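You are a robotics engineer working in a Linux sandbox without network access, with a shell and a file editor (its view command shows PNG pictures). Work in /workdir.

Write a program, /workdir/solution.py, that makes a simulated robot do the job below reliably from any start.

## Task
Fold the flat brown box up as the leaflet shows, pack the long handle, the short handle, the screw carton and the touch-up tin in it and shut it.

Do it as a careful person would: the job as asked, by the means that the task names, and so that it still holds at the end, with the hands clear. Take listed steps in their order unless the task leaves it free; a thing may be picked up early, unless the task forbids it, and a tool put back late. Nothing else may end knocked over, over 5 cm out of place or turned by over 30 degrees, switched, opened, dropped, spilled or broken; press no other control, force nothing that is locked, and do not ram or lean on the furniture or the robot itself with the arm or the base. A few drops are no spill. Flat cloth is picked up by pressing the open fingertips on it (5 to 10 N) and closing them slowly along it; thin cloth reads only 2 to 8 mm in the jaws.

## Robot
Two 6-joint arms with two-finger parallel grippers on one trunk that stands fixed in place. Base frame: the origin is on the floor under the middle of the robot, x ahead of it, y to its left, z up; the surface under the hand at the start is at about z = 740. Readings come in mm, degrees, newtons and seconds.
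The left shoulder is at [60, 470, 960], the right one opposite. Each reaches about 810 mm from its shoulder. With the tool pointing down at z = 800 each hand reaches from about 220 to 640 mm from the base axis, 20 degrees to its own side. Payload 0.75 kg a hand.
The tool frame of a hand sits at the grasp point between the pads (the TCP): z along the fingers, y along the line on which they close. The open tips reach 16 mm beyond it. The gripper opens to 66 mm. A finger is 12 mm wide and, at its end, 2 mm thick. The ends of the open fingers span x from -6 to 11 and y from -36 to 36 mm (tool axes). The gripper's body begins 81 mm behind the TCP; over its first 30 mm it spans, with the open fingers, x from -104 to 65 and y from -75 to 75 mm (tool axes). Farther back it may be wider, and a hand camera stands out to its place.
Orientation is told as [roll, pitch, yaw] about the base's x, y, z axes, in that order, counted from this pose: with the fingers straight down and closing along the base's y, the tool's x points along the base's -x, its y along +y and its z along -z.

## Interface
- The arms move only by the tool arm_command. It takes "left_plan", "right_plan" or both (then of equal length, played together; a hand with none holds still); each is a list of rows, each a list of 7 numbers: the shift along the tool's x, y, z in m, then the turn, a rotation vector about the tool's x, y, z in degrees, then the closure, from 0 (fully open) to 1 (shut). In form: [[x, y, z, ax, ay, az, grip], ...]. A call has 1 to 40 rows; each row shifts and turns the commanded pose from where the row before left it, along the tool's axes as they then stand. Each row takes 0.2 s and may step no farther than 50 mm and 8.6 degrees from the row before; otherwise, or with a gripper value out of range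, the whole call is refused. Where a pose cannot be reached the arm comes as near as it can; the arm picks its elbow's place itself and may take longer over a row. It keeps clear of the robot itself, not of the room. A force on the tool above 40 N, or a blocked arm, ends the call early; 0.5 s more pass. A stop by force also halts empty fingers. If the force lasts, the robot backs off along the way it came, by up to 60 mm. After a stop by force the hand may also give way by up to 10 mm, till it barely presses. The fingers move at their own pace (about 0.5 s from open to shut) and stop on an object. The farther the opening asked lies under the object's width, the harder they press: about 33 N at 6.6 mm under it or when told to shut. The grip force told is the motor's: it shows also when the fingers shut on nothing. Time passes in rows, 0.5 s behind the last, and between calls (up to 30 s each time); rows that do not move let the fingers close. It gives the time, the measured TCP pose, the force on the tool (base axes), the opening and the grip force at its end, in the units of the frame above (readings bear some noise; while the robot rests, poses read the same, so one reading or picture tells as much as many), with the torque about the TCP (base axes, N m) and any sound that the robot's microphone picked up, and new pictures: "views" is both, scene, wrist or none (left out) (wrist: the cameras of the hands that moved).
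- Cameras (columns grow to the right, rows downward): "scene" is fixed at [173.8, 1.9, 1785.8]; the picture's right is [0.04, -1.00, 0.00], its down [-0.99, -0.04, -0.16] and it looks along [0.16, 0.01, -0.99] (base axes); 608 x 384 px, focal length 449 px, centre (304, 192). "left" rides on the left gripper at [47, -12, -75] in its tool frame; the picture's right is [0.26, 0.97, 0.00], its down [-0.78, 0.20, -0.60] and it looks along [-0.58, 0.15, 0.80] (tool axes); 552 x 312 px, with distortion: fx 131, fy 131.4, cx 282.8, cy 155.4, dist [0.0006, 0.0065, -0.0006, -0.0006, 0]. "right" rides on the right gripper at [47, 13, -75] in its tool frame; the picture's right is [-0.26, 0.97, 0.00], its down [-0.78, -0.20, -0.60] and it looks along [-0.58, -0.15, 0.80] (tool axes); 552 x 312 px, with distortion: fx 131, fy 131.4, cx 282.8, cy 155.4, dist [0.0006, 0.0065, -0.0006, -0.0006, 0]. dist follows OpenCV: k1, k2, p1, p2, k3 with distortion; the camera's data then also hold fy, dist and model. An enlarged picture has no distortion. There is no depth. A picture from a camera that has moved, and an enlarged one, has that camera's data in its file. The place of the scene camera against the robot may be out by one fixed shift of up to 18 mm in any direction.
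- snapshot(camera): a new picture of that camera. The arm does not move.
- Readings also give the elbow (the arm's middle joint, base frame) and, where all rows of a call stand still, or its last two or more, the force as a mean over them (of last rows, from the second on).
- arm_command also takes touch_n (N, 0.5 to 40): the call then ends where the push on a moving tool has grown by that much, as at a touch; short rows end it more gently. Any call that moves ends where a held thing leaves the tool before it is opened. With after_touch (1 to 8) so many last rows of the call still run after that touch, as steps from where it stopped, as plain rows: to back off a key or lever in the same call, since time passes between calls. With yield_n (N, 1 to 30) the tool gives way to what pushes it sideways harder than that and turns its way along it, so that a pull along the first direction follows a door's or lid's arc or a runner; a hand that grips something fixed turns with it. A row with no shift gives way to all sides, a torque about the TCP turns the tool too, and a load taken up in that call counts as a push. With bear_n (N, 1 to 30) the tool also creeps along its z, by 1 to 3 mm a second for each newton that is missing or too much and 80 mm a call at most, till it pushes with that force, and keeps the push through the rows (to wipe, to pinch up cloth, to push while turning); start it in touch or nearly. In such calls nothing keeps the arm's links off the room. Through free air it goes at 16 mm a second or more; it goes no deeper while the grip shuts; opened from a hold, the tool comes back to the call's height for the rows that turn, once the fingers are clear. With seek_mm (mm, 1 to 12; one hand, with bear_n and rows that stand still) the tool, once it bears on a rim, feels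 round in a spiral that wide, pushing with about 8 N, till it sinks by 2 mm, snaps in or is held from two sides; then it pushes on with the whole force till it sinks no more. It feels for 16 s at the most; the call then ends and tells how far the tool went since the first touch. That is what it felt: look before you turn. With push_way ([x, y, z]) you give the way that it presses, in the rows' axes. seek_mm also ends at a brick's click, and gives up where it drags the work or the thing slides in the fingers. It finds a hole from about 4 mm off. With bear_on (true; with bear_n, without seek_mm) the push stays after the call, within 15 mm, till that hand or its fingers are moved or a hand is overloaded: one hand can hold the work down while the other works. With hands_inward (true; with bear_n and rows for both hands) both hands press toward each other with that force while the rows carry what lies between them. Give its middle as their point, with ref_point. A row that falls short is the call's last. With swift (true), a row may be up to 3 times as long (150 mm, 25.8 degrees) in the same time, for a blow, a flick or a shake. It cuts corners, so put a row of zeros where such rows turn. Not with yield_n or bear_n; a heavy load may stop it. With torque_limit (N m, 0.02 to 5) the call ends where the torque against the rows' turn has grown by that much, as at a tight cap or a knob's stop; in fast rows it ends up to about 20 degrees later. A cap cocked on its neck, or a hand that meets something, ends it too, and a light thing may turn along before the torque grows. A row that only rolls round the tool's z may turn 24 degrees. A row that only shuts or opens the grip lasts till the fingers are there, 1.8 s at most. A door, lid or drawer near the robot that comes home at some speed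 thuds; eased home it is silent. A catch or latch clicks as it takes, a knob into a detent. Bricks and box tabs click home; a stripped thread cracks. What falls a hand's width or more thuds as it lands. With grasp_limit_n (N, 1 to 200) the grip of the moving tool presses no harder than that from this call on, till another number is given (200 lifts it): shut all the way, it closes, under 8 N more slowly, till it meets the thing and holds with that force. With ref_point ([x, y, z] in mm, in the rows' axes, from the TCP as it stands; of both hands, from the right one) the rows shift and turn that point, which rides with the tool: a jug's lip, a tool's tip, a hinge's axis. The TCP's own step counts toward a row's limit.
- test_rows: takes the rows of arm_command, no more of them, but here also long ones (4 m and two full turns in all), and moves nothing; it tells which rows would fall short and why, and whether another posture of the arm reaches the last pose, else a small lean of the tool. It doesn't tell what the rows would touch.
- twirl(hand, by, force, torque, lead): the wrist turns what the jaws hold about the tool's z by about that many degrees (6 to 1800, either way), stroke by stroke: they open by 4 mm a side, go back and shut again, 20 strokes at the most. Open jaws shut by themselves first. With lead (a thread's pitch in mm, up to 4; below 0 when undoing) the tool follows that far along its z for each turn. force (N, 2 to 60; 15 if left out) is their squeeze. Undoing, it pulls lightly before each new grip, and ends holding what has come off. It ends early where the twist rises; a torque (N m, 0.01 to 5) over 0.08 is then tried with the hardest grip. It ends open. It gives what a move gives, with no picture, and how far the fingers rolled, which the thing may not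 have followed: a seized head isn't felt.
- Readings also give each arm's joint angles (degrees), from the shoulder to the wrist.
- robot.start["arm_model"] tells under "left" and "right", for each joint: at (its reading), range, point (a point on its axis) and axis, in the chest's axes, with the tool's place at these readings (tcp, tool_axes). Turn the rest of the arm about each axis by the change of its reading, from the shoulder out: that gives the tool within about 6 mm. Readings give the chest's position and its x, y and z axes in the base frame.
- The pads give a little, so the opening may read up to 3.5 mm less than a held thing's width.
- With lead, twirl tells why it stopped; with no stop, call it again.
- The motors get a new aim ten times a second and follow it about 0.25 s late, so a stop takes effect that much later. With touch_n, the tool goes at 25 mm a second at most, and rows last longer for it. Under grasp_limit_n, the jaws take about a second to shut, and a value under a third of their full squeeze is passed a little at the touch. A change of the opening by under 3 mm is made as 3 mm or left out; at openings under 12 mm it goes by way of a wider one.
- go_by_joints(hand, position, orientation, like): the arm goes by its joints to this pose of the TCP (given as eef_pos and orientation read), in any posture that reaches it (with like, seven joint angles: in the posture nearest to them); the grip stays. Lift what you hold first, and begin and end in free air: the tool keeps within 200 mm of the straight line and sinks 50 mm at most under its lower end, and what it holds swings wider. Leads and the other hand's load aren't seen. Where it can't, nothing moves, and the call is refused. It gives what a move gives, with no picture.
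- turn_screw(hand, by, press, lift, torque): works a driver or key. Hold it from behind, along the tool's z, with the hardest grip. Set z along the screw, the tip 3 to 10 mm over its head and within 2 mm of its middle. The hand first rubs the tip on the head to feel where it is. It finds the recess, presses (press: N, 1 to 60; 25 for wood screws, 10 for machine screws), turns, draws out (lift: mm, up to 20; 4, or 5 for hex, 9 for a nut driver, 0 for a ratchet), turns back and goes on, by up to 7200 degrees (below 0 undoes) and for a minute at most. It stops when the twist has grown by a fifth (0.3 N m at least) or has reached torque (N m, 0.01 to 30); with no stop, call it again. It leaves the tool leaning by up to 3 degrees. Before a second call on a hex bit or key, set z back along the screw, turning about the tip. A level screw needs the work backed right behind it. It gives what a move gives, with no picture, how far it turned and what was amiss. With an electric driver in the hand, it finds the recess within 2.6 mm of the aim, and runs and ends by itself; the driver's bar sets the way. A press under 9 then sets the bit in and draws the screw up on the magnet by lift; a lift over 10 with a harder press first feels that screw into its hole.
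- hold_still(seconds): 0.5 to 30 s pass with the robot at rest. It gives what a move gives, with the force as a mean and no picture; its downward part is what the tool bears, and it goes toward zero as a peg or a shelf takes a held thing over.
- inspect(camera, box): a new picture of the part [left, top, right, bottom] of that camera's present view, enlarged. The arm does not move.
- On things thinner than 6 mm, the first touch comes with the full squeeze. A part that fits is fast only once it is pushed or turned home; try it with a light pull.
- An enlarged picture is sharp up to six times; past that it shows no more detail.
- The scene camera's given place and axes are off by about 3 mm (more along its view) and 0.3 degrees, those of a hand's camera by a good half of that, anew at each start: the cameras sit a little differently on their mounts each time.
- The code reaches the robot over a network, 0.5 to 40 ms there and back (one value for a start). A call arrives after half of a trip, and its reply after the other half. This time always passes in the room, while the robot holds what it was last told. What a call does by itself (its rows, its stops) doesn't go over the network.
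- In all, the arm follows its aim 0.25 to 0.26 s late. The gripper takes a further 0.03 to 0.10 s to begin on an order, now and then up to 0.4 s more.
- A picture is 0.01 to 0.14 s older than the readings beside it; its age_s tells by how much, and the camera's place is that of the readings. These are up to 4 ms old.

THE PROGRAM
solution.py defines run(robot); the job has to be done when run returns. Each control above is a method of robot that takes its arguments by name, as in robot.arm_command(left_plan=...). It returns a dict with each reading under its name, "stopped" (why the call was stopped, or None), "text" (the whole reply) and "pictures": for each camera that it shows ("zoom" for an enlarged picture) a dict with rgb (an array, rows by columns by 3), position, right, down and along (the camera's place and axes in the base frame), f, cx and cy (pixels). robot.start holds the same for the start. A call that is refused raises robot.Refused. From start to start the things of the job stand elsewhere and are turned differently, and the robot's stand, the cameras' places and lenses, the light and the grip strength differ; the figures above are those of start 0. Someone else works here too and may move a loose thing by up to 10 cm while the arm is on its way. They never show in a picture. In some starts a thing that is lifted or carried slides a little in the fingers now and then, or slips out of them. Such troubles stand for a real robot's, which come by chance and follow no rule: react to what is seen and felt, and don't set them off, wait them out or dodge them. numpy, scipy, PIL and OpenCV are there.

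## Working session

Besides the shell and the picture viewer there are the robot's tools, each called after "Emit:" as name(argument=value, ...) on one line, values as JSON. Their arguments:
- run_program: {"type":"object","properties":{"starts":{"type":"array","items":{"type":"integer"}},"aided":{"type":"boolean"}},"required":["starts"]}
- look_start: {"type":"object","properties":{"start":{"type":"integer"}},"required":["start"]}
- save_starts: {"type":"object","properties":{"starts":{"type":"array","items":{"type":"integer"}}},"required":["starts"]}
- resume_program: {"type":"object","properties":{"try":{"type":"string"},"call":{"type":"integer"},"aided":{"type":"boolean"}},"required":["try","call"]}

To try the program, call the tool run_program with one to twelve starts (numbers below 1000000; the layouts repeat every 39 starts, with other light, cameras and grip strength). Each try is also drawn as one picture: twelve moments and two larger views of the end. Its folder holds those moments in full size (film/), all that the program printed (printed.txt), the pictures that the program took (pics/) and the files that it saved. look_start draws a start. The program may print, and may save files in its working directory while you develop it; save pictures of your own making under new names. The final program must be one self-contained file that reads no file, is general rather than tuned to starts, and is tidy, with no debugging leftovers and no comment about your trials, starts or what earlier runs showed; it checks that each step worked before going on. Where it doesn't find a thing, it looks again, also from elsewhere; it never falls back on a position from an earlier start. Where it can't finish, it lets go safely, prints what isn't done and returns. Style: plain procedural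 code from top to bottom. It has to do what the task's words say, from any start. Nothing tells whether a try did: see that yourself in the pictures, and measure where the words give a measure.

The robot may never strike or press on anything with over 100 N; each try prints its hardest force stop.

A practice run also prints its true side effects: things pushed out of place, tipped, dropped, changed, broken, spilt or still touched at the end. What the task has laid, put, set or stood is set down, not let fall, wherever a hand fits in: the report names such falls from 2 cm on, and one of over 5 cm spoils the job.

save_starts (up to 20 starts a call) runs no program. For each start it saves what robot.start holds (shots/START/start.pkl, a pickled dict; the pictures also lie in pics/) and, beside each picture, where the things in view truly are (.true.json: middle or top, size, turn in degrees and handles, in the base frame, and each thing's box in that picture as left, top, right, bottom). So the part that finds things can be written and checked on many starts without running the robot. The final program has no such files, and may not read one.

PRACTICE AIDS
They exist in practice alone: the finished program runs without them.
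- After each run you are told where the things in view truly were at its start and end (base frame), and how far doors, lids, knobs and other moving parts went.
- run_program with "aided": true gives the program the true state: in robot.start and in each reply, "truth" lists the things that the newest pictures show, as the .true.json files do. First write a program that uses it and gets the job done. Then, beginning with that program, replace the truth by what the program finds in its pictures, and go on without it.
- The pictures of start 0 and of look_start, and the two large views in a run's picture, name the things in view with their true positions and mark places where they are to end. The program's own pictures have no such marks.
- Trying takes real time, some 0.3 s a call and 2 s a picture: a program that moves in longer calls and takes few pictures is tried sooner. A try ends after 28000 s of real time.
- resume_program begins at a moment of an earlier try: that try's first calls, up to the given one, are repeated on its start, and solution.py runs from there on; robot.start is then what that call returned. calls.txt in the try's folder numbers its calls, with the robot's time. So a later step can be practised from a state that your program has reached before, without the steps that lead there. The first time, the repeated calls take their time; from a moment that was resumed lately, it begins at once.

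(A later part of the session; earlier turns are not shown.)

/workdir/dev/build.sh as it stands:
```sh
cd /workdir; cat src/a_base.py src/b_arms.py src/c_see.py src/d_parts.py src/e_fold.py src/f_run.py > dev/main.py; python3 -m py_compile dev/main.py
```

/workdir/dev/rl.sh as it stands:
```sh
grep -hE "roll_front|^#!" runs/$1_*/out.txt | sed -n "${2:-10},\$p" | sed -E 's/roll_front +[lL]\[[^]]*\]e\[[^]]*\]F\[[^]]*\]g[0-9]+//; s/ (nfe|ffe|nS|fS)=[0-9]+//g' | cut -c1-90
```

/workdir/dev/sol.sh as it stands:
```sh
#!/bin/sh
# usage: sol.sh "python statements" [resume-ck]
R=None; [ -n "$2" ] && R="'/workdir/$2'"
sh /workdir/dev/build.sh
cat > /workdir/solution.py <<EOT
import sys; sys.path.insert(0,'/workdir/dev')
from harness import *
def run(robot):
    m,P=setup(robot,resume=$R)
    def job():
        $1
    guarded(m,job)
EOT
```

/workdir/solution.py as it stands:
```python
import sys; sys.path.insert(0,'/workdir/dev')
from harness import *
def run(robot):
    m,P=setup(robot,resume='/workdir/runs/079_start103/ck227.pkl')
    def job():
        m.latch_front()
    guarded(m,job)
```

```bash
cd /workdir && grep -v -E 'let_go|swing|stand_back' runs/085_start103/out.txt | sed -n '9,$p' | sed -E 's/ (nfe|ffe|nS|fS)=[0-9]+//g' | cut -c1-150 | head -30
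```

```text
#! 236 roll_front  L[100 29 33]e[-1 -1 -1]F[-2 2 4]g2/33 R[57 -77 43]e[-2 1 1]F[-8 -7 -0]g31/3 I=84 stopped in row 6 (right hand): the held thing left
237 roll_front  L[100 29 33]e[-0 -0 -1]F[8 -6 22]g2/34 R[58 -75 42]e[-1 2 0]F[1 2 7]g32/4 F=89
#! 238 roll_front  L[100 30 34]e[-0 0 -0]F[-2 1 2]g2/33 R[59 -77 36]e[-4 3 -1]F[11 14 1]g25 I=100 stopped in row 6 (right hand): the held thing left t
239 roll_front  L[100 29 33]e[-1 -1 -1]F[-11 8 20]g2/33 R[58 -78 39]e[-5 2 1]F[-13 -12 2]g26 
240 roll_front  L[100 29 33]e[-0 -0 -1]F[-4 3 21]g2/33 R[59 -84 36]e[-3 4 3]F[-8 -7 2]g8/18 T=58 I=121
241 roll_front  l[101 29 33]e[0 -0 -1]F[-3 4 20]g2/33 R[59 -84 36]e[-3 4 5]F[-11 -10 6]g8/18 
242 roll_front  L[-78 -83 72]e[-2 2 -3]F[1 -2 3]g0 r[60 -84 36]e[-3 4 5]F[-8 -6 6]g8/19 
243 roll_front  L[-78 -82 68]e[-2 2 -4]F[1 -1 4]g0 R[62 -88 36]e[-1 -0 5]F[-12 -14 7]g8/19 T=60
244 roll_front  L[-77 -82 68]e[-1 2 -3]F[1 -0 21]g0 R[62 -88 36]e[-0 -0 5]F[-8 -11 18]g8/19 T=62 I=118
245 roll_front  L[-78 -82 68]e[-2 2 -3]F[-1 4 17]g0 R[62 -90 35]e[3 -1 5]F[14 16 4]g9/21 
246 roll_front  L[-78 -82 67]e[-2 3 -4]F[-1 3 18]g0 R[61 -90 34]e[0 -3 3]F[2 2 17]g9/33 T=68 I=112
247 roll_front  L[-78 -82 67]e[-2 2 -4]F[-1 3 16]g0 R[63 -91 32]e[-0 -3 2]F[4 7 13]g9/12 
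248 roll_front  L[-78 -84 69]e[-2 1 -3]F[1 -0 -5]g0 R[61 -91 32]e[-2 -3 2]F[-12 -14 4]g8/33 
249 roll_front  L[-77 -83 67]e[-1 1 -4]F[2 -2 26]g0 R[61 -91 32]e[-1 -3 1]F[-1 -2 14]g8/15 T=70 I=110
250 roll_front  L[-77 -83 67]e[-1 1 -4]F[-0 0 22]g0 R[62 -92 31]e[3 -3 1]F[16 16 2]g9/13 
251 roll_front  L[-77 -82 66]e[-1 2 -4]F[-0 3 21]g0 R[60 -90 30]e[-1 -4 -1]F[-8 -13 14]g9/33 T=76 I=104
252 roll_front  L[-77 -82 66]e[-1 2 -5]F[-1 2 21]g0 R[62 -91 29]e[-1 -3 -2]F[6 8 15]g9/12 T=80 I=101 heard: click, click
253 roll_front  L[-79 -84 134]e[-3 0 -6]F[1 -0 -6]g0 R[64 -89 35]e[2 -1 4]F[5 5 -2]g9/12 
254 roll_front  l[-79 -85 135]e[-3 -0 -5]F[0 -1 -6]g0 R[62 -88 98]e[0 -0 -3]F[0 -1 -5]g50 
# 261 look_at_box 3s [393.2 61.0 3.0] err[-0.5 -3.4 -0.3] nS89/91 fS92/92 F90/92 T78/82 I101/100 nfe90/80 ffe90/58 nbe87/88 fbe82/85 sure 0.97
262 seat_front  l[7 235 234]e[1 0 -3]F[3 -1 -1]g66 R[-1 -80 74]e[-1 2 -0]F[2 2 3]g26 
263 seat_front  l[7 235 235]e[1 0 -3]F[2 -0 -1]g66 R[-1 -81 66]e[-1 1 -2]F[3 4 30]g0 T=84 I=95
264 seat_front  l[7 235 235]e[1 0 -3]F[2 -0 -3]g66 R[-1 -81 126]e[-1 1 -3]F[-0 -1 -5]g0 
# 268 look_at_box 1s [392.8 61.0 2.9] err[1.2 -3.0 -0.7] T85/82 I94/98 nfe90/80 ffe90/55 sure 0.96
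```

```bash
cd /workdir && sh dev/build.sh && cp dev/main.py solution.py
```

```text
(no output)
```

Emit:
run_program(starts=[119,121])

```text
start 119: the program ran to its end; ended at 972 s after 400 calls; force stops 0; side effects: none; picture: runs/086_start119/film.png
truly, at the start (base frame, mm): flat brown box middle [300.0, 78.0, 741.0], turned -3.0 degrees; long handle middle [261.0, -157.0, 748.0], turned -3.0 degrees; flat brown box inside top [300.0, 79.0, 743.0], turned -3.0 degrees; short handle middle [400.0, -165.0, 748.0], turned 141.0 degrees; screw carton middle [312.0, -252.0, 750.0], turned 0.0 degrees; touch-up tin middle [495.0, -288.0, 751.0], turned -70.0 degrees; flat brown box right side middle [425.0, 71.0, 741.0], turned to 0.0 degrees (shut 90.0, open 0.0); flat brown box front wall middle [294.0, -38.0, 741.0], turned to -0.0 degrees (shut 90.0, open 0.0); flat brown box right front ear middle [419.0, -46.0, 741.0], turned to 0.0 degrees (shut 90.0, open 0.0); packed carton middle [715.0, -352.0, 890.0], turned -95.0 degrees; flat brown box wall top middle [292.0, -65.0, 741.0], turned to -0.0 degrees (shut 90.0, open 0.0); flat brown box inner wall middle [291.0, -92.0, 741.0], turned to -0.0 degrees (shut 90.0, open 0.0); flat brown box back wall middle [306.0, 193.0, 741.0], turned to -0.0 degrees (shut 90.0, open 0.0); flat brown box right back ear middle [431.0, 186.0, 741.0], turned to 0.0 degrees (shut 90.0, open 0.0); flat brown box left side middle [174.0, 85.0, 741.0], turned to 0.0 degrees (shut 90.0, open 0.0); flat brown box left front ear middle [168.0, -33.0, 742.0], turned to -0.0 degrees (shut 90.0, open 0.0)
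truly, at the end (base frame, mm): flat brown box middle [401.0, -62.0, 741.0], turned -5.0 degrees; flat brown box inside top [401.0, -60.0, 743.0], turned -5.0 degrees; flat brown box wall top middle [393.0, -150.0, 790.0], turned to 89.4 degrees (shut 90.0, open 0.0); flat brown box front wall middle [393.0, -153.0, 766.0], turned to 89.4 degrees (shut 90.0, open 0.0); flat brown box lid flap middle [394.0, -142.0, 770.0], turned to 87.8 degrees (shut 90.0, open 0.0); flat brown box inner wall middle [394.0, -146.0, 766.0], turned to 89.8 degrees (shut 90.0, open 0.0); flat brown box lid middle [401.0, -55.0, 789.0], turned to 92.0 degrees (shut 90.0, open 0.0); flat brown box right lid wing middle [495.0, -66.0, 771.0], turned to 98.1 degrees (shut 90.0, open 0.0); flat brown box right side middle [502.0, -70.0, 766.0], turned to 89.6 degrees (shut 90.0, open 0.0); flat brown box left lid wing middle [305.0, -51.0, 771.0], turned to 92.8 degrees (shut 90.0, open 0.0); flat brown box left side middle [300.0, -54.0, 766.0], turned to 91.6 degrees (shut 90.0, open 0.0); flat brown box back wall middle [408.0, 30.0, 766.0], turned to 88.0 degrees (shut 90.0, open 0.0); flat brown box left back ear middle [334.0, 29.0, 765.0], turned to 96.3 degrees (shut 90.0, open 0.0); flat brown box right back ear middle [482.0, 18.0, 766.0], turned to 94.8 degrees (shut 90.0, open 0.0); packed carton middle [715.0, -352.0, 890.0], turned -95.0 degrees; leaflet middle [681.0, 78.0, 873.0], turned -91.0 degrees
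truly, parts that move: flat brown box right side turns from 90 (shut) to 0 (open) degrees: 0 at the start, 0 to 147.1 on the way, 89.6 at the end; flat brown box front wall turns from 90 (shut) to 0 (open) degrees: -0 at the start, -0 to 90.6 on the way, 89.4 at the end; flat brown box right front ear turns from 90 (shut) to 0 (open) degrees: 0 at the start, -24.2 to 154.7 on the way, 89.6 at the end; flat brown box wall top turns from 90 (shut) to 0 (open) degrees: -0 at the start, -0 to 97.7 on the way, 89.4 at the end; flat brown box inner wall turns from 90 (shut) to 0 (open) degrees: -0 at the start, -0 to 109.8 on the way, 89.8 at the end; flat brown box back wall turns from 90 (shut) to 0 (open) degrees: -0 at the start, -2.2 to 90.8 on the way, 88 at the end; flat brown box right back ear turns from 90 (shut) to 0 (open) degrees: 0 at the start, -24.5 to 172 on the way, 94.8 at the end; flat brown box left side turns from 90 (shut) to 0 (open) degrees: 0 at the start, 0 to 148.1 on the way, 91.6 at the end
The box is folded, packed and shut.

start 121: the program ran to its end; ended at 1003 s after 421 calls; force stops 0; side effects: none; picture: runs/086_start121/film.png
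truly, at the start (base frame, mm): flat brown box middle [359.0, 158.0, 741.0], turned -4.0 degrees; long handle middle [402.0, -208.0, 748.0], turned -148.0 degrees; flat brown box inside top [359.0, 160.0, 743.0], turned -4.0 degrees; short handle middle [524.0, -124.0, 748.0], turned 98.0 degrees; screw carton middle [255.0, -253.0, 750.0], turned 111.0 degrees; touch-up tin middle [391.0, -83.0, 751.0], turned -168.0 degrees; flat brown box front wall middle [351.0, 43.0, 741.0], turned to -0.0 degrees (shut 90.0, open 0.0); flat brown box wall top middle [349.0, 16.0, 741.0], turned to -0.0 degrees (shut 90.0, open 0.0); flat brown box left side middle [233.0, 167.0, 741.0], turned to 0.0 degrees (shut 90.0, open 0.0); flat brown box inner wall middle [347.0, -11.0, 741.0], turned to 0.0 degrees (shut 90.0, open 0.0); flat brown box left front ear middle [226.0, 50.0, 741.0], turned to -0.0 degrees (shut 90.0, open 0.0); flat brown box right side middle [484.0, 150.0, 741.0], turned to 0.0 degrees (shut 90.0, open 0.0); flat brown box back wall middle [367.0, 274.0, 741.0], turned to -0.0 degrees (shut 90.0, open 0.0); flat brown box right front ear middle [476.0, 33.0, 741.0], turned to -0.0 degrees (shut 90.0, open 0.0); flat brown box left back ear middle [241.0, 282.0, 741.0], turned to 0.0 degrees (shut 90.0, open 0.0); flat brown box right back ear middle [492.0, 265.0, 741.0], turned to 0.0 degrees (shut 90.0, open 0.0)
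truly, at the end (base frame, mm): flat brown box middle [397.0, -60.0, 741.0], turned -4.0 degrees; flat brown box inside top [397.0, -58.0, 743.0], turned -4.0 degrees; flat brown box wall top middle [391.0, -148.0, 790.0], turned to 87.6 degrees (shut 90.0, open 0.0); flat brown box front wall middle [390.0, -151.0, 766.0], turned to 89.4 degrees (shut 90.0, open 0.0); flat brown box inner wall middle [391.0, -144.0, 766.0], turned to 91.6 degrees (shut 90.0, open 0.0); flat brown box lid flap middle [391.0, -140.0, 768.0], turned to 87.2 degrees (shut 90.0, open 0.0); flat brown box lid middle [398.0, -53.0, 788.0], turned to 92.6 degrees (shut 90.0, open 0.0); flat brown box right lid wing middle [491.0, -63.0, 770.0], turned to 98.2 degrees (shut 90.0, open 0.0); flat brown box right side middle [498.0, -67.0, 766.0], turned to 89.6 degrees (shut 90.0, open 0.0); flat brown box left lid wing middle [302.0, -49.0, 770.0], turned to 93.3 degrees (shut 90.0, open 0.0); flat brown box left side middle [296.0, -52.0, 766.0], turned to 91.6 degrees (shut 90.0, open 0.0); leaflet middle [653.0, 184.0, 873.0], turned -90.0 degrees; flat brown box back wall middle [404.0, 32.0, 766.0], turned to 88.1 degrees (shut 90.0, open 0.0); flat brown box left back ear middle [329.0, 30.0, 765.0], turned to 96.9 degrees (shut 90.0, open 0.0); flat brown box right back ear middle [478.0, 21.0, 766.0], turned to 95.1 degrees (shut 90.0, open 0.0); packed carton middle [765.0, -352.0, 890.0], turned -95.0 degrees
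truly, parts that move: flat brown box front wall turns from 90 (shut) to 0 (open) degrees: -0 at the start, -0 to 90.6 on the way, 89.4 at the end; flat brown box wall top turns from 90 (shut) to 0 (open) degrees: -0 at the start, -0 to 98.3 on the way, 87.6 at the end; flat brown box left side turns from 90 (shut) to 0 (open) degrees: 0 at the start, 0 to 148.1 on the way, 91.6 at the end; flat brown box inner wall turns from 90 (shut) to 0 (open) degrees: 0 at the start, 0 to 109 on the way, 91.6 at the end; flat brown box left front ear turns from 90 (shut) to 0 (open) degrees: -0 at the start, -27 to 156.4 on the way, 89.6 at the end; flat brown box right side turns from 90 (shut) to 0 (open) degrees: 0 at the start, 0 to 148.9 on the way, 89.6 at the end; flat brown box back wall turns from 90 (shut) to 0 (open) degrees: -0 at the start, -3.9 to 90.8 on the way, 88.1 at the end; flat brown box right front ear turns from 90 (shut) to 0 (open) degrees: -0 at the start, -35.7 to 151.5 on the way, 89.6 at the end
The box is folded, packed and shut.
```

View /workdir/runs/086_start119/film.png

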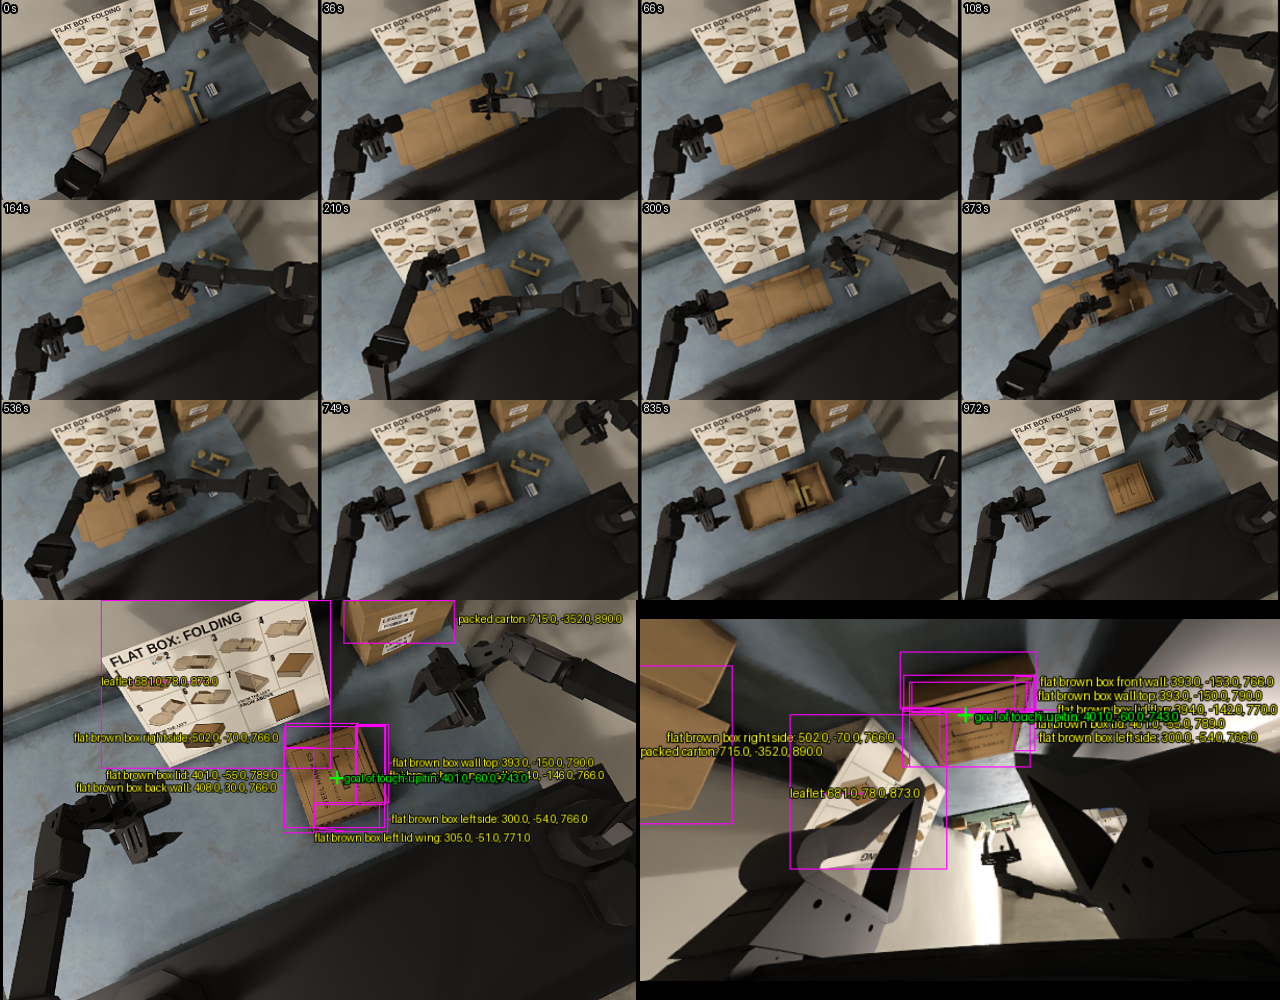

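```bash
cd /workdir; ls runs/086_start119 runs/086_start119/film; cp solution.py fallback_086.py
```

```text
runs/086_start119:
calls.txt
film
film.png
pics
printed.txt
solution.py

runs/086_start119/film:
00_0s.png
01_36s.png
02_66s.png
03_108s.png
04_164s.png
05_210s.png
06_300s.png
07_373s.png
08_536s.png
09_749s.png
10_835s.png
11_972s.png
```

```bash
cd /workdir && sh dev/sol.sh "m.run(P)"; cat dev/sum.py
```

```text
"compact summary of runs: python3 dev/sum.py 062 [start]"
import sys,glob,re
for d in sorted(glob.glob(f'/workdir/runs/{sys.argv[1]}_start{sys.argv[2] if len(sys.argv)>2 else "*"}'),key=lambda d:int(d.split('start')[1])):
    print('==',d.split('/')[-1]); last=''; out=[]
    KEY={'crease_near_side':'nS','fold_over':'nS fS nW fW','tip_up':'','crease_sideways':'nS fS nW fW','fold_ear':'nfe ffe nbe fbe','pinch_back_ear':'nS fS nbe fbe','crease_front':'F','roll_front':'F T I','fold_flap':'P','seat_front':'T','crease_lid':'B L','tuck_flap':'B L P nW fW','raise_lid':'B L P'}
    prev={}
    for l in open(d+'/out.txt'):
        l=l.rstrip()
        if l.startswith('#!'):
            l=re.sub(r' \(the readings.*|; the commanded.*','',l); out.append('\n  '+l[:230]+'\n ')
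        elif l.startswith('#'):
            w=l.split()
            if w[2]=='look_at_box':
                a={k:(t,e) for k,t,e in re.findall(r'(\w+?)(-?\d+)/(-?\d+)',l)}
                keys=KEY.get(last,'').split()
                s=' '.join(f'{k}{t}/{e}' for k,(t,e) in a.items() if k in keys and prev.get(k)!=t); prev.update({k:t for k,(t,e) in a.items() if k in keys})
                p=re.search(r'\[(\S+) (\S+) (\S+)\]',l); sure=float(w[-1])
                pl=f'@{float(p[1]):.0f},{float(p[2]):.0f},{float(p[3]):.0f}' if last in('slide_blank','carry_tray','roll_front','tuck_flap','seat_front') or last=='fold_over' else ''
                out.append(f'{w[1]}:{last[:10]} {s}{pl}'+(f' sure{sure}' if sure<.88 else '')+';'); last=''
            elif w[2]=='calibrate': out.append(f'{w[1]}:cal {w[4]} '+(re.search(r'err\[.*?\]',l) or [''])[0]+';')
            elif w[2]=='find_blank': out.append('blank'+' '.join(w[4:7])+' '+w[-1]+';')
            else:
                t=' '.join(w[4:]); t=re.sub(r'\[\d+ -?\d+\]err','',t) if w[2]!='survey' or any('survey' in o for o in out) else t
                out.append(f'{w[1]}:{w[2][-6:] if w[2]=="survey" else ""} {t};')
        else:
            w=l.split()
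            if len(w)>1 and w[1] not in('stand_back','swing','let_go'): last=w[1]
    print(' ',' '.join(out))
```

Emit:
run_program(starts=[123,128,137,142,148,149], aided=true)

```text
start 123: the program ran to its end; ended at 912 s after 374 calls; force stops 0; side effects: none; picture: runs/087_start123/film.png
truly, at the start (base frame, mm): flat brown box middle [332.0, 63.0, 741.0], turned 15.0 degrees; long handle middle [454.0, -336.0, 748.0], turned -175.0 degrees; flat brown box inside top [332.0, 65.0, 743.0], turned 15.0 degrees; short handle middle [312.0, -359.0, 748.0], turned 129.0 degrees; screw carton middle [453.0, -228.0, 750.0], turned 65.0 degrees; touch-up tin middle [385.0, -239.0, 751.0], turned 27.0 degrees; flat brown box front wall middle [362.0, -49.0, 741.0], turned to -0.0 degrees (shut 90.0, open 0.0); flat brown box right side middle [453.0, 96.0, 741.0], turned to 0.0 degrees (shut 90.0, open 0.0); flat brown box wall top middle [370.0, -75.0, 741.0], turned to -0.0 degrees (shut 90.0, open 0.0); flat brown box back wall middle [302.0, 175.0, 741.0], turned to -0.0 degrees (shut 90.0, open 0.0); flat brown box left side middle [211.0, 30.0, 741.0], turned to 0.0 degrees (shut 90.0, open 0.0); flat brown box right front ear middle [484.0, -18.0, 741.0], turned to -0.0 degrees (shut 90.0, open 0.0); flat brown box inner wall middle [377.0, -101.0, 741.0], turned to -0.0 degrees (shut 90.0, open 0.0); flat brown box left front ear middle [242.0, -83.0, 741.0], turned to -0.0 degrees (shut 90.0, open 0.0); flat brown box right back ear middle [423.0, 207.0, 741.0], turned to 0.0 degrees (shut 90.0, open 0.0); flat brown box left back ear middle [181.0, 141.0, 741.0], turned to 0.0 degrees (shut 90.0, open 0.0)
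truly, at the end (base frame, mm): flat brown box middle [410.0, -48.0, 741.0], turned -3.0 degrees; flat brown box inside top [410.0, -46.0, 743.0], turned -3.0 degrees; screw carton middle [396.0, -90.0, 753.0], turned 177.0 degrees; flat brown box wall top middle [406.0, -136.0, 789.0], turned to 91.3 degrees (shut 90.0, open 0.0); flat brown box front wall middle [406.0, -139.0, 766.0], turned to 89.4 degrees (shut 90.0, open 0.0); flat brown box lid flap middle [406.0, -128.0, 770.0], turned to 87.0 degrees (shut 90.0, open 0.0); flat brown box inner wall middle [406.0, -132.0, 766.0], turned to 87.9 degrees (shut 90.0, open 0.0); flat brown box lid middle [411.0, -41.0, 789.0], turned to 92.6 degrees (shut 90.0, open 0.0); flat brown box right lid wing middle [505.0, -48.0, 771.0], turned to 97.3 degrees (shut 90.0, open 0.0); flat brown box right side middle [512.0, -52.0, 766.0], turned to 89.8 degrees (shut 90.0, open 0.0); flat brown box left lid wing middle [315.0, -39.0, 771.0], turned to 93.3 degrees (shut 90.0, open 0.0); flat brown box left side middle [309.0, -43.0, 766.0], turned to 91.5 degrees (shut 90.0, open 0.0); flat brown box back wall middle [415.0, 45.0, 766.0], turned to 87.4 degrees (shut 90.0, open 0.0); flat brown box left back ear middle [341.0, 44.0, 765.0], turned to 90.0 degrees (shut 90.0, open 0.0); flat brown box right back ear middle [489.0, 37.0, 766.0], turned to 89.7 degrees (shut 90.0, open 0.0); leaflet middle [738.0, 118.0, 873.0], turned -92.0 degrees
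truly, parts that move: flat brown box front wall turns from 90 (shut) to 0 (open) degrees: -0 at the start, -0 to 90.6 on the way, 89.4 at the end; flat brown box right side turns from 90 (shut) to 0 (open) degrees: 0 at the start, 0 to 145.7 on the way, 89.8 at the end; flat brown box wall top turns from 90 (shut) to 0 (open) degrees: -0 at the start, -0 to 98.6 on the way, 91.3 at the end; flat brown box back wall turns from 90 (shut) to 0 (open) degrees: -0 at the start, -2.2 to 90.7 on the way, 87.4 at the end; flat brown box left side turns from 90 (shut) to 0 (open) degrees: 0 at the start, 0 to 148.5 on the way, 91.5 at the end; flat brown box right front ear turns from 90 (shut) to 0 (open) degrees: -0 at the start, -20.7 to 152.8 on the way, 89.6 at the end; flat brown box inner wall turns from 90 (shut) to 0 (open) degrees: -0 at the start, -0 to 109.9 on the way, 87.9 at the end; flat brown box left front ear turns from 90 (shut) to 0 (open) degrees: -0 at the start, -27.8 to 157.3 on the way, 89.6 at the end

start 128: the program ran to its end; ended at 1239 s after 544 calls; force stops 0; side effects: none; picture: runs/087_start128/film.png
truly, at the start (base frame, mm): flat brown box middle [447.0, 151.0, 741.0], turned -12.0 degrees; long handle middle [404.0, -164.0, 748.0], turned -57.0 degrees; flat brown box inside top [447.0, 152.0, 743.0], turned -12.0 degrees; short handle middle [523.0, -286.0, 748.0], turned -79.0 degrees; screw carton middle [547.0, -118.0, 750.0], turned -30.0 degrees; touch-up tin middle [406.0, -336.0, 751.0], turned -86.0 degrees; flat brown box left front ear middle [300.0, 62.0, 741.0], turned to -0.0 degrees (shut 90.0, open 0.0); flat brown box left side middle [324.0, 177.0, 741.0], turned to 0.0 degrees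 (shut 90.0, open 0.0); flat brown box front wall middle [423.0, 37.0, 741.0], turned to -0.0 degrees (shut 90.0, open 0.0); flat brown box wall top middle [417.0, 11.0, 741.0], turned to -0.0 degrees (shut 90.0, open 0.0); flat brown box inner wall middle [411.0, -16.0, 741.0], turned to 0.0 degrees (shut 90.0, open 0.0); flat brown box left back ear middle [349.0, 290.0, 741.0], turned to 0.0 degrees (shut 90.0, open 0.0); flat brown box back wall middle [471.0, 264.0, 741.0], turned to -0.0 degrees (shut 90.0, open 0.0); flat brown box right front ear middle [545.0, 9.0, 741.0], turned to -0.0 degrees (shut 90.0, open 0.0); flat brown box right side middle [570.0, 124.0, 741.0], turned to 0.0 degrees (shut 90.0, open 0.0); flat brown box right back ear middle [594.0, 237.0, 741.0], turned to 0.0 degrees (shut 90.0, open 0.0)
truly, at the end (base frame, mm): flat brown box middle [393.0, -53.0, 742.0], turned -7.0 degrees; long handle middle [389.0, -229.0, 748.0], turned -180.0 degrees; flat brown box inside top [393.0, -51.0, 743.0], turned -7.0 degrees; short handle middle [523.0, -286.0, 748.0], turned -79.0 degrees; screw carton middle [468.0, -357.0, 750.0], turned 90.0 degrees; touch-up tin middle [406.0, -336.0, 751.0], turned -86.0 degrees; flat brown box wall top middle [382.0, -141.0, 789.0], turned to 92.7 degrees (shut 90.0, open 0.0); flat brown box front wall middle [381.0, -144.0, 766.0], turned to 89.4 degrees (shut 90.0, open 0.0); flat brown box inner wall middle [382.0, -137.0, 766.0], turned to 86.5 degrees (shut 90.0, open 0.0); flat brown box left lid wing middle [323.0, 187.0, 760.0], turned to 82.2 degrees (shut 90.0, open 0.0); flat brown box lid flap middle [433.0, 265.0, 760.0], turned to 66.9 degrees (shut 90.0, open 0.0); flat brown box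 lid middle [421.0, 171.0, 742.0], turned to -0.6 degrees (shut 90.0, open 0.0); flat brown box right lid wing middle [516.0, 163.0, 760.0], turned to 97.3 degrees (shut 90.0, open 0.0); flat brown box left back ear middle [330.0, 41.0, 765.0], turned to 96.6 degrees (shut 90.0, open 0.0); flat brown box back wall middle [407.0, 62.0, 742.0], turned to 0.5 degrees (shut 90.0, open 0.0); flat brown box right back ear middle [477.0, 23.0, 765.0], turned to 95.1 degrees (shut 90.0, open 0.0)
truly, parts that move: flat brown box left front ear turns from 90 (shut) to 0 (open) degrees: -0 at the start, -26.3 to 156.3 on the way, 89.6 at the end; flat brown box left side turns from 90 (shut) to 0 (open) degrees: 0 at the start, 0 to 147.8 on the way, 91.2 at the end; flat brown box front wall turns from 90 (shut) to 0 (open) degrees: -0 at the start, -0 to 90.6 on the way, 89.4 at the end; flat brown box wall top turns from 90 (shut) to 0 (open) degrees: -0 at the start, -0 to 95 on the way, 92.7 at the end; flat brown box inner wall turns from 90 (shut) to 0 (open) degrees: 0 at the start, 0 to 110.8 on the way, 86.5 at the end; flat brown box left back ear turns from 90 (shut) to 0 (open) degrees: 0 at the start, -26.6 to 172 on the way, 96.6 at the end; flat brown box back wall turns from 90 (shut) to 0 (open) degrees: -0 at the start, -4.1 to 18.5 on the way, 0.5 at the end; flat brown box right front ear turns from 90 (shut) to 0 (open) degrees: -0 at the start, -18.3 to 145.3 on the way, 89.6 at the end

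start 137: the program ran to its end; ended at 950 s after 397 calls; force stops 0; side effects: none; picture: runs/087_start137/film.png
truly, at the start (base frame, mm): flat brown box middle [440.0, 95.0, 741.0], turned 10.0 degrees; long handle middle [456.0, -206.0, 748.0], turned -5.0 degrees; flat brown box inside top [440.0, 97.0, 743.0], turned 10.0 degrees; short handle middle [382.0, -304.0, 748.0], turned 21.0 degrees; screw carton middle [636.0, -275.0, 750.0], turned 71.0 degrees; touch-up tin middle [528.0, -325.0, 751.0], turned -154.0 degrees; flat brown box left side middle [316.0, 74.0, 741.0], turned to 0.0 degrees (shut 90.0, open 0.0); flat brown box left front ear middle [336.0, -42.0, 741.0], turned to -0.0 degrees (shut 90.0, open 0.0); flat brown box left back ear middle [297.0, 187.0, 741.0], turned to 0.0 degrees (shut 90.0, open 0.0); flat brown box inner wall middle [469.0, -73.0, 741.0], turned to 0.0 degrees (shut 90.0, open 0.0); flat brown box front wall middle [460.0, -19.0, 741.0], turned to -0.0 degrees (shut 90.0, open 0.0); flat brown box wall top middle [464.0, -46.0, 741.0], turned to -0.0 degrees (shut 90.0, open 0.0); flat brown box back wall middle [421.0, 209.0, 741.0], turned to -0.0 degrees (shut 90.0, open 0.0); flat brown box left lid wing middle [287.0, 302.0, 741.0], turned to 0.0 degrees (shut 90.0, open 0.0); flat brown box right side middle [564.0, 116.0, 741.0], turned to 0.0 degrees (shut 90.0, open 0.0); flat brown box right front ear middle [584.0, 0.0, 741.0], turned to -0.0 degrees (shut 90.0, open 0.0)
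truly, at the end (base frame, mm): flat brown box middle [425.0, -55.0, 741.0], turned -2.0 degrees; flat brown box inside top [425.0, -53.0, 743.0], turned -2.0 degrees; flat brown box wall top middle [422.0, -143.0, 790.0], turned to 89.0 degrees (shut 90.0, open 0.0); flat brown box front wall middle [422.0, -147.0, 766.0], turned to 89.4 degrees (shut 90.0, open 0.0); flat brown box inner wall middle [422.0, -140.0, 766.0], turned to 90.2 degrees (shut 90.0, open 0.0); flat brown box lid flap middle [423.0, -135.0, 765.0], turned to 86.7 degrees (shut 90.0, open 0.0); flat brown box lid middle [425.0, -49.0, 787.0], turned to 93.2 degrees (shut 90.0, open 0.0); flat brown box left lid wing middle [329.0, -49.0, 768.0], turned to 93.8 degrees (shut 90.0, open 0.0); flat brown box left side middle [324.0, -52.0, 766.0], turned to 91.4 degrees (shut 90.0, open 0.0); flat brown box right lid wing middle [519.0, -54.0, 769.0], turned to 98.0 degrees (shut 90.0, open 0.0); flat brown box right side middle [526.0, -58.0, 766.0], turned to 89.6 degrees (shut 90.0, open 0.0); flat brown box back wall middle [427.0, 37.0, 766.0], turned to 88.3 degrees (shut 90.0, open 0.0); flat brown box left back ear middle [353.0, 32.0, 765.0], turned to 97.0 degrees (shut 90.0, open 0.0); flat brown box right back ear middle [502.0, 29.0, 766.0], turned to 95.2 degrees (shut 90.0, open 0.0); leaflet middle [750.0, 1.0, 873.0], turned -100.0 degrees
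truly, parts that move: flat brown box left side turns from 90 (shut) to 0 (open) degrees: 0 at the start, 0 to 147.7 on the way, 91.4 at the end; flat brown box left front ear turns from 90 (shut) to 0 (open) degrees: -0 at the start, -26 to 157.7 on the way, 89.6 at the end; flat brown box left back ear turns from 90 (shut) to 0 (open) degrees: 0 at the start, -26.3 to 172 on the way, 97 at the end; flat brown box inner wall turns from 90 (shut) to 0 (open) degrees: 0 at the start, 0 to 110.1 on the way, 90.2 at the end; flat brown box front wall turns from 90 (shut) to 0 (open) degrees: -0 at the start, -0 to 90.6 on the way, 89.4 at the end; flat brown box wall top turns from 90 (shut) to 0 (open) degrees: -0 at the start, -0 to 97.8 on the way, 89 at the end; flat brown box back wall turns from 90 (shut) to 0 (open) degrees: -0 at the start, -3.9 to 90.8 on the way, 88.3 at the end; flat brown box left lid wing turns from 90 (shut) to 0 (open) degrees: 0 at the start, 0 to 172 on the way, 93.8 at the end

start 142: the program ran to its end; ended at 1219 s after 530 calls; force stops 0; side effects: none; picture: runs/087_start142/film.png
truly, at the start (base frame, mm): flat brown box middle [417.0, 227.0, 741.0], turned -16.0 degrees; long handle middle [321.0, -147.0, 748.0], turned 75.0 degrees; flat brown box inside top [417.0, 229.0, 743.0], turned -16.0 degrees; short handle middle [445.0, -88.0, 748.0], turned -141.0 degrees; screw carton middle [577.0, -134.0, 750.0], turned -175.0 degrees; touch-up tin middle [428.0, -287.0, 751.0], turned 18.0 degrees; flat brown box front wall middle [385.0, 115.0, 741.0], turned to -0.0 degrees (shut 90.0, open 0.0); flat brown box wall top middle [378.0, 89.0, 741.0], turned to -0.0 degrees (shut 90.0, open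 0.0); flat brown box left front ear middle [264.0, 148.0, 741.0], turned to -0.0 degrees (shut 90.0, open 0.0); flat brown box inner wall middle [371.0, 63.0, 741.0], turned to 0.0 degrees (shut 90.0, open 0.0); flat brown box left side middle [296.0, 261.0, 741.0], turned to 0.0 degrees (shut 90.0, open 0.0); flat brown box right front ear middle [506.0, 80.0, 741.0], turned to -0.0 degrees (shut 90.0, open 0.0); flat brown box right side middle [537.0, 193.0, 741.0], turned to 0.0 degrees (shut 90.0, open 0.0); flat brown box back wall middle [448.0, 338.0, 741.0], turned to -0.0 degrees (shut 90.0, open 0.0); flat brown box left back ear middle [327.0, 372.0, 741.0], turned to 0.0 degrees (shut 90.0, open 0.0); flat brown box right back ear middle [568.0, 304.0, 741.0], turned to 0.0 degrees (shut 90.0, open 0.0)
truly, at the end (base frame, mm): flat brown box middle [397.0, -58.0, 741.0], turned -2.0 degrees; flat brown box inside top [397.0, -56.0, 743.0], turned -2.0 degrees; flat brown box wall top middle [394.0, -146.0, 790.0], turned to 85.7 degrees (shut 90.0, open 0.0); flat brown box front wall middle [394.0, -150.0, 766.0], turned to 89.4 degrees (shut 90.0, open 0.0); flat brown box lid flap middle [394.0, -138.0, 770.0], turned to 87.7 degrees (shut 90.0, open 0.0); flat brown box inner wall middle [394.0, -143.0, 766.0], turned to 93.4 degrees (shut 90.0, open 0.0); flat brown box lid middle [397.0, -51.0, 790.0], turned to 92.0 degrees (shut 90.0, open 0.0); flat brown box right lid wing middle [491.0, -57.0, 771.0], turned to 98.1 degrees (shut 90.0, open 0.0); flat brown box left lid wing middle [301.0, -52.0, 771.0], turned to 93.3 degrees (shut 90.0, open 0.0); flat brown box right side middle [499.0, -61.0, 766.0], turned to 89.6 degrees (shut 90.0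, open 0.0); flat brown box left side middle [296.0, -55.0, 766.0], turned to 91.6 degrees (shut 90.0, open 0.0); flat brown box back wall middle [400.0, 34.0, 766.0], turned to 88.0 degrees (shut 90.0, open 0.0); flat brown box left back ear middle [326.0, 30.0, 765.0], turned to 96.1 degrees (shut 90.0, open 0.0); flat brown box right back ear middle [474.0, 26.0, 766.0], turned to 94.0 degrees (shut 90.0, open 0.0); leaflet middle [756.0, 146.0, 873.0], turned -83.0 degrees; packed carton middle [815.0, -302.0, 890.0], turned -95.0 degrees
truly, parts that move: flat brown box front wall turns from 90 (shut) to 0 (open) degrees: -0 at the start, -0 to 90.6 on the way, 89.4 at the end; flat brown box wall top turns from 90 (shut) to 0 (open) degrees: -0 at the start, -0 to 97.7 on the way, 85.7 at the end; flat brown box left front ear turns from 90 (shut) to 0 (open) degrees: -0 at the start, -27.1 to 155.8 on the way, 89.6 at the end; flat brown box inner wall turns from 90 (shut) to 0 (open) degrees: 0 at the start, 0 to 110.3 on the way, 93.4 at the end; flat brown box left side turns from 90 (shut) to 0 (open) degrees: 0 at the start, 0 to 148.1 on the way, 91.6 at the end; flat brown box right front ear turns from 90 (shut) to 0 (open) degrees: -0 at the start, -20.5 to 148.3 on the way, 89.6 at the end; flat brown box right side turns from 90 (shut) to 0 (open) degrees: 0 at the start, 0 to 145.6 on the way, 89.6 at the end; flat brown box back wall turns from 90 (shut) to 0 (open) degrees: -0 at the start, -4 to 90.8 on the way, 88 at the end

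start 148: the program ran to its end; ended at 1157 s after 512 calls; force stops 3, the hardest at 40 N; side effects: none; picture: runs/087_start148/film.png
truly, at the start (base frame, mm): flat brown box middle [311.0, 235.0, 741.0], turned 0.0 degrees; long handle middle [474.0, -26.0, 748.0], turned -2.0 degrees; flat brown box inside top [311.0, 236.0, 743.0], turned 0.0 degrees; short handle middle [582.0, -174.0, 748.0], turned -110.0 degrees; screw carton middle [405.0, -183.0, 750.0], turned 180.0 degrees; touch-up tin middle [296.0, -71.0, 751.0], turned 44.0 degrees; flat brown box inner wall middle [309.0, 64.0, 741.0], turned to 0.0 degrees (shut 90.0, open 0.0); flat brown box wall top middle [310.0, 91.0, 741.0], turned to -0.0 degrees (shut 90.0, open 0.0); flat brown box front wall middle [310.0, 119.0, 741.0], turned to -0.0 degrees (shut 90.0, open 0.0); flat brown box right front ear middle [435.0, 116.0, 741.0], turned to -0.0 degrees (shut 90.0, open 0.0); flat brown box left front ear middle [184.0, 118.0, 741.0], turned to -0.0 degrees (shut 90.0, open 0.0); flat brown box left side middle [185.0, 235.0, 741.0], turned to 0.0 degrees (shut 90.0, open 0.0); flat brown box right side middle [436.0, 234.0, 741.0], turned to 0.0 degrees (shut 90.0, open 0.0); packed carton middle [765.0, -252.0, 890.0], turned -95.0 degrees; flat brown box back wall middle [311.0, 350.0, 741.0], turned to -0.0 degrees (shut 90.0, open 0.0); flat brown box left back ear middle [186.0, 351.0, 741.0], turned to 0.0 degrees (shut 90.0, open 0.0)
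truly, at the end (base frame, mm): flat brown box middle [327.0, -63.0, 741.0], turned -29.0 degrees; flat brown box inside top [328.0, -61.0, 743.0], turned -29.0 degrees; short handle middle [386.0, -52.0, 763.0], turned 3.0 degrees; flat brown box right front ear middle [348.0, -175.0, 766.0], turned to 89.6 degrees (shut 90.0, open 0.0); flat brown box wall top middle [284.0, -140.0, 790.0], turned to 87.6 degrees (shut 90.0, open 0.0); flat brown box front wall middle [283.0, -143.0, 766.0], turned to 89.4 degrees (shut 90.0, open 0.0); flat brown box inner wall middle [286.0, -137.0, 766.0], turned to 91.6 degrees (shut 90.0, open 0.0); flat brown box lid flap middle [288.0, -134.0, 763.0], turned to 88.9 degrees (shut 90.0, open 0.0); flat brown box right lid wing middle [414.0, -109.0, 767.0], turned to 87.8 degrees (shut 90.0, open 0.0); flat brown box right side middle [416.0, -112.0, 766.0], turned to 89.6 degrees (shut 90.0, open 0.0); flat brown box lid middle [330.0, -59.0, 786.0], turned to 91.5 degrees (shut 90.0, open 0.0); flat brown box right back ear middle [434.0, -24.0, 766.0], turned to 95.6 degrees (shut 90.0, open 0.0); flat brown box left back ear middle [304.0, 48.0, 765.0], turned to 96.0 degrees (shut 90.0, open 0.0); flat brown box left lid wing middle [244.0, -15.0, 767.0], turned to 93.1 degrees (shut 90.0, open 0.0); flat brown box left side middle [239.0, -14.0, 766.0], turned to 91.6 degrees (shut 90.0, open 0.0); flat brown box back wall middle [372.0, 17.0, 766.0], turned to 90.7 degrees (shut 90.0, open 0.0)
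truly, parts that move: flat brown box inner wall turns from 90 (shut) to 0 (open) degrees: 0 at the start, 0 to 109.8 on the way, 91.6 at the end; flat brown box wall top turns from 90 (shut) to 0 (open) degrees: -0 at the start, -0 to 97.8 on the way, 87.6 at the end; flat brown box front wall turns from 90 (shut) to 0 (open) degrees: -0 at the start, -0 to 90.6 on the way, 89.4 at the end; flat brown box right front ear turns from 90 (shut) to 0 (open) degrees: -0 at the start, -18.9 to 151.1 on the way, 89.6 at the end; flat brown box left front ear turns from 90 (shut) to 0 (open) degrees: -0 at the start, -26.6 to 153.7 on the way, 89.6 at the end; flat brown box left side turns from 90 (shut) to 0 (open) degrees: 0 at the start, 0 to 147.9 on the way, 91.6 at the end; flat brown box right side turns from 90 (shut) to 0 (open) degrees: 0 at the start, 0 to 145 on the way, 89.6 at the end; flat brown box back wall turns from 90 (shut) to 0 (open) degrees: -0 at the start, -2 to 90.7 on the way, 90.7 at the end

start 149: the program ran to its end; ended at 1049 s after 463 calls; force stops 1, the hardest at 40 N; side effects: none; picture: runs/087_start149/film.png
truly, at the start (base frame, mm): flat brown box middle [392.0, 114.0, 741.0], turned 11.0 degrees; long handle middle [288.0, -247.0, 748.0], turned 5.0 degrees; flat brown box inside top [391.0, 115.0, 743.0], turned 11.0 degrees; short handle middle [437.0, -276.0, 748.0], turned -146.0 degrees; screw carton middle [235.0, -69.0, 750.0], turned -8.0 degrees; touch-up tin middle [401.0, -180.0, 751.0], turned 54.0 degrees; flat brown box left side middle [268.0, 90.0, 741.0], turned to 0.0 degrees (shut 90.0, open 0.0); flat brown box front wall middle [413.0, 0.0, 741.0], turned to -0.0 degrees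 (shut 90.0, open 0.0); flat brown box left front ear middle [290.0, -25.0, 741.0], turned to -0.0 degrees (shut 90.0, open 0.0); flat brown box wall top middle [418.0, -27.0, 741.0], turned to -0.0 degrees (shut 90.0, open 0.0); flat brown box back wall middle [370.0, 228.0, 741.0], turned to -0.0 degrees (shut 90.0, open 0.0); flat brown box inner wall middle [423.0, -53.0, 741.0], turned to 0.0 degrees (shut 90.0, open 0.0); flat brown box left back ear middle [247.0, 204.0, 741.0], turned to 0.0 degrees (shut 90.0, open 0.0); flat brown box right side middle [515.0, 137.0, 741.0], turned to 0.0 degrees (shut 90.0, open 0.0); flat brown box right front ear middle [537.0, 22.0, 741.0], turned to -0.0 degrees (shut 90.0, open 0.0); flat brown box right back ear middle [493.0, 250.0, 741.0], turned to 0.0 degrees (shut 90.0, open 0.0)
truly, at the end (base frame, mm): flat brown box middle [402.0, -51.0, 741.0], turned -1.0 degrees; flat brown box inside top [403.0, -50.0, 743.0], turned -1.0 degrees; flat brown box wall top middle [400.0, -140.0, 790.0], turned to 88.7 degrees (shut 90.0, open 0.0); flat brown box front wall middle [400.0, -143.0, 766.0], turned to 89.4 degrees (shut 90.0, open 0.0); flat brown box lid flap middle [401.0, -132.0, 770.0], turned to 87.7 degrees (shut 90.0, open 0.0); flat brown box inner wall middle [400.0, -136.0, 766.0], turned to 90.5 degrees (shut 90.0, open 0.0); flat brown box lid middle [403.0, -45.0, 790.0], turned to 92.0 degrees (shut 90.0, open 0.0); flat brown box right lid wing middle [497.0, -50.0, 771.0], turned to 97.7 degrees (shut 90.0, open 0.0); flat brown box left lid wing middle [307.0, -46.0, 771.0], turned to 92.9 degrees (shut 90.0, open 0.0); flat brown box right side middle [504.0, -54.0, 766.0], turned to 89.6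 degrees (shut 90.0, open 0.0); flat brown box left side middle [302.0, -49.0, 766.0], turned to 91.6 degrees (shut 90.0, open 0.0); flat brown box back wall middle [405.0, 41.0, 766.0], turned to 87.9 degrees (shut 90.0, open 0.0); flat brown box left back ear middle [331.0, 36.0, 765.0], turned to 95.4 degrees (shut 90.0, open 0.0); flat brown box right back ear middle [479.0, 33.0, 766.0], turned to 93.7 degrees (shut 90.0, open 0.0); packed carton middle [715.0, -402.0, 890.0], turned -95.0 degrees; leaflet middle [665.0, 13.0, 873.0], turned -92.0 degrees
truly, parts that move: flat brown box left side turns from 90 (shut) to 0 (open) degrees: 0 at the start, 0 to 148.6 on the way, 91.6 at the end; flat brown box front wall turns from 90 (shut) to 0 (open) degrees: -0 at the start, -0 to 90.6 on the way, 89.4 at the end; flat brown box left front ear turns from 90 (shut) to 0 (open) degrees: -0 at the start, -27.9 to 154.5 on the way, 89.6 at the end; flat brown box wall top turns from 90 (shut) to 0 (open) degrees: -0 at the start, -0 to 98.1 on the way, 88.7 at the end; flat brown box back wall turns from 90 (shut) to 0 (open) degrees: -0 at the start, -5.3 to 90.7 on the way, 87.9 at the end; flat brown box inner wall turns from 90 (shut) to 0 (open) degrees: 0 at the start, 0 to 110 on the way, 90.5 at the end; flat brown box left back ear turns from 90 (shut) to 0 (open) degrees: 0 at the start, -28 to 172 on the way, 95.4 at the end; flat brown box right side turns from 90 (shut) to 0 (open) degrees: 0 at the start, 0 to 145.3 on the way, 89.6 at the end
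```

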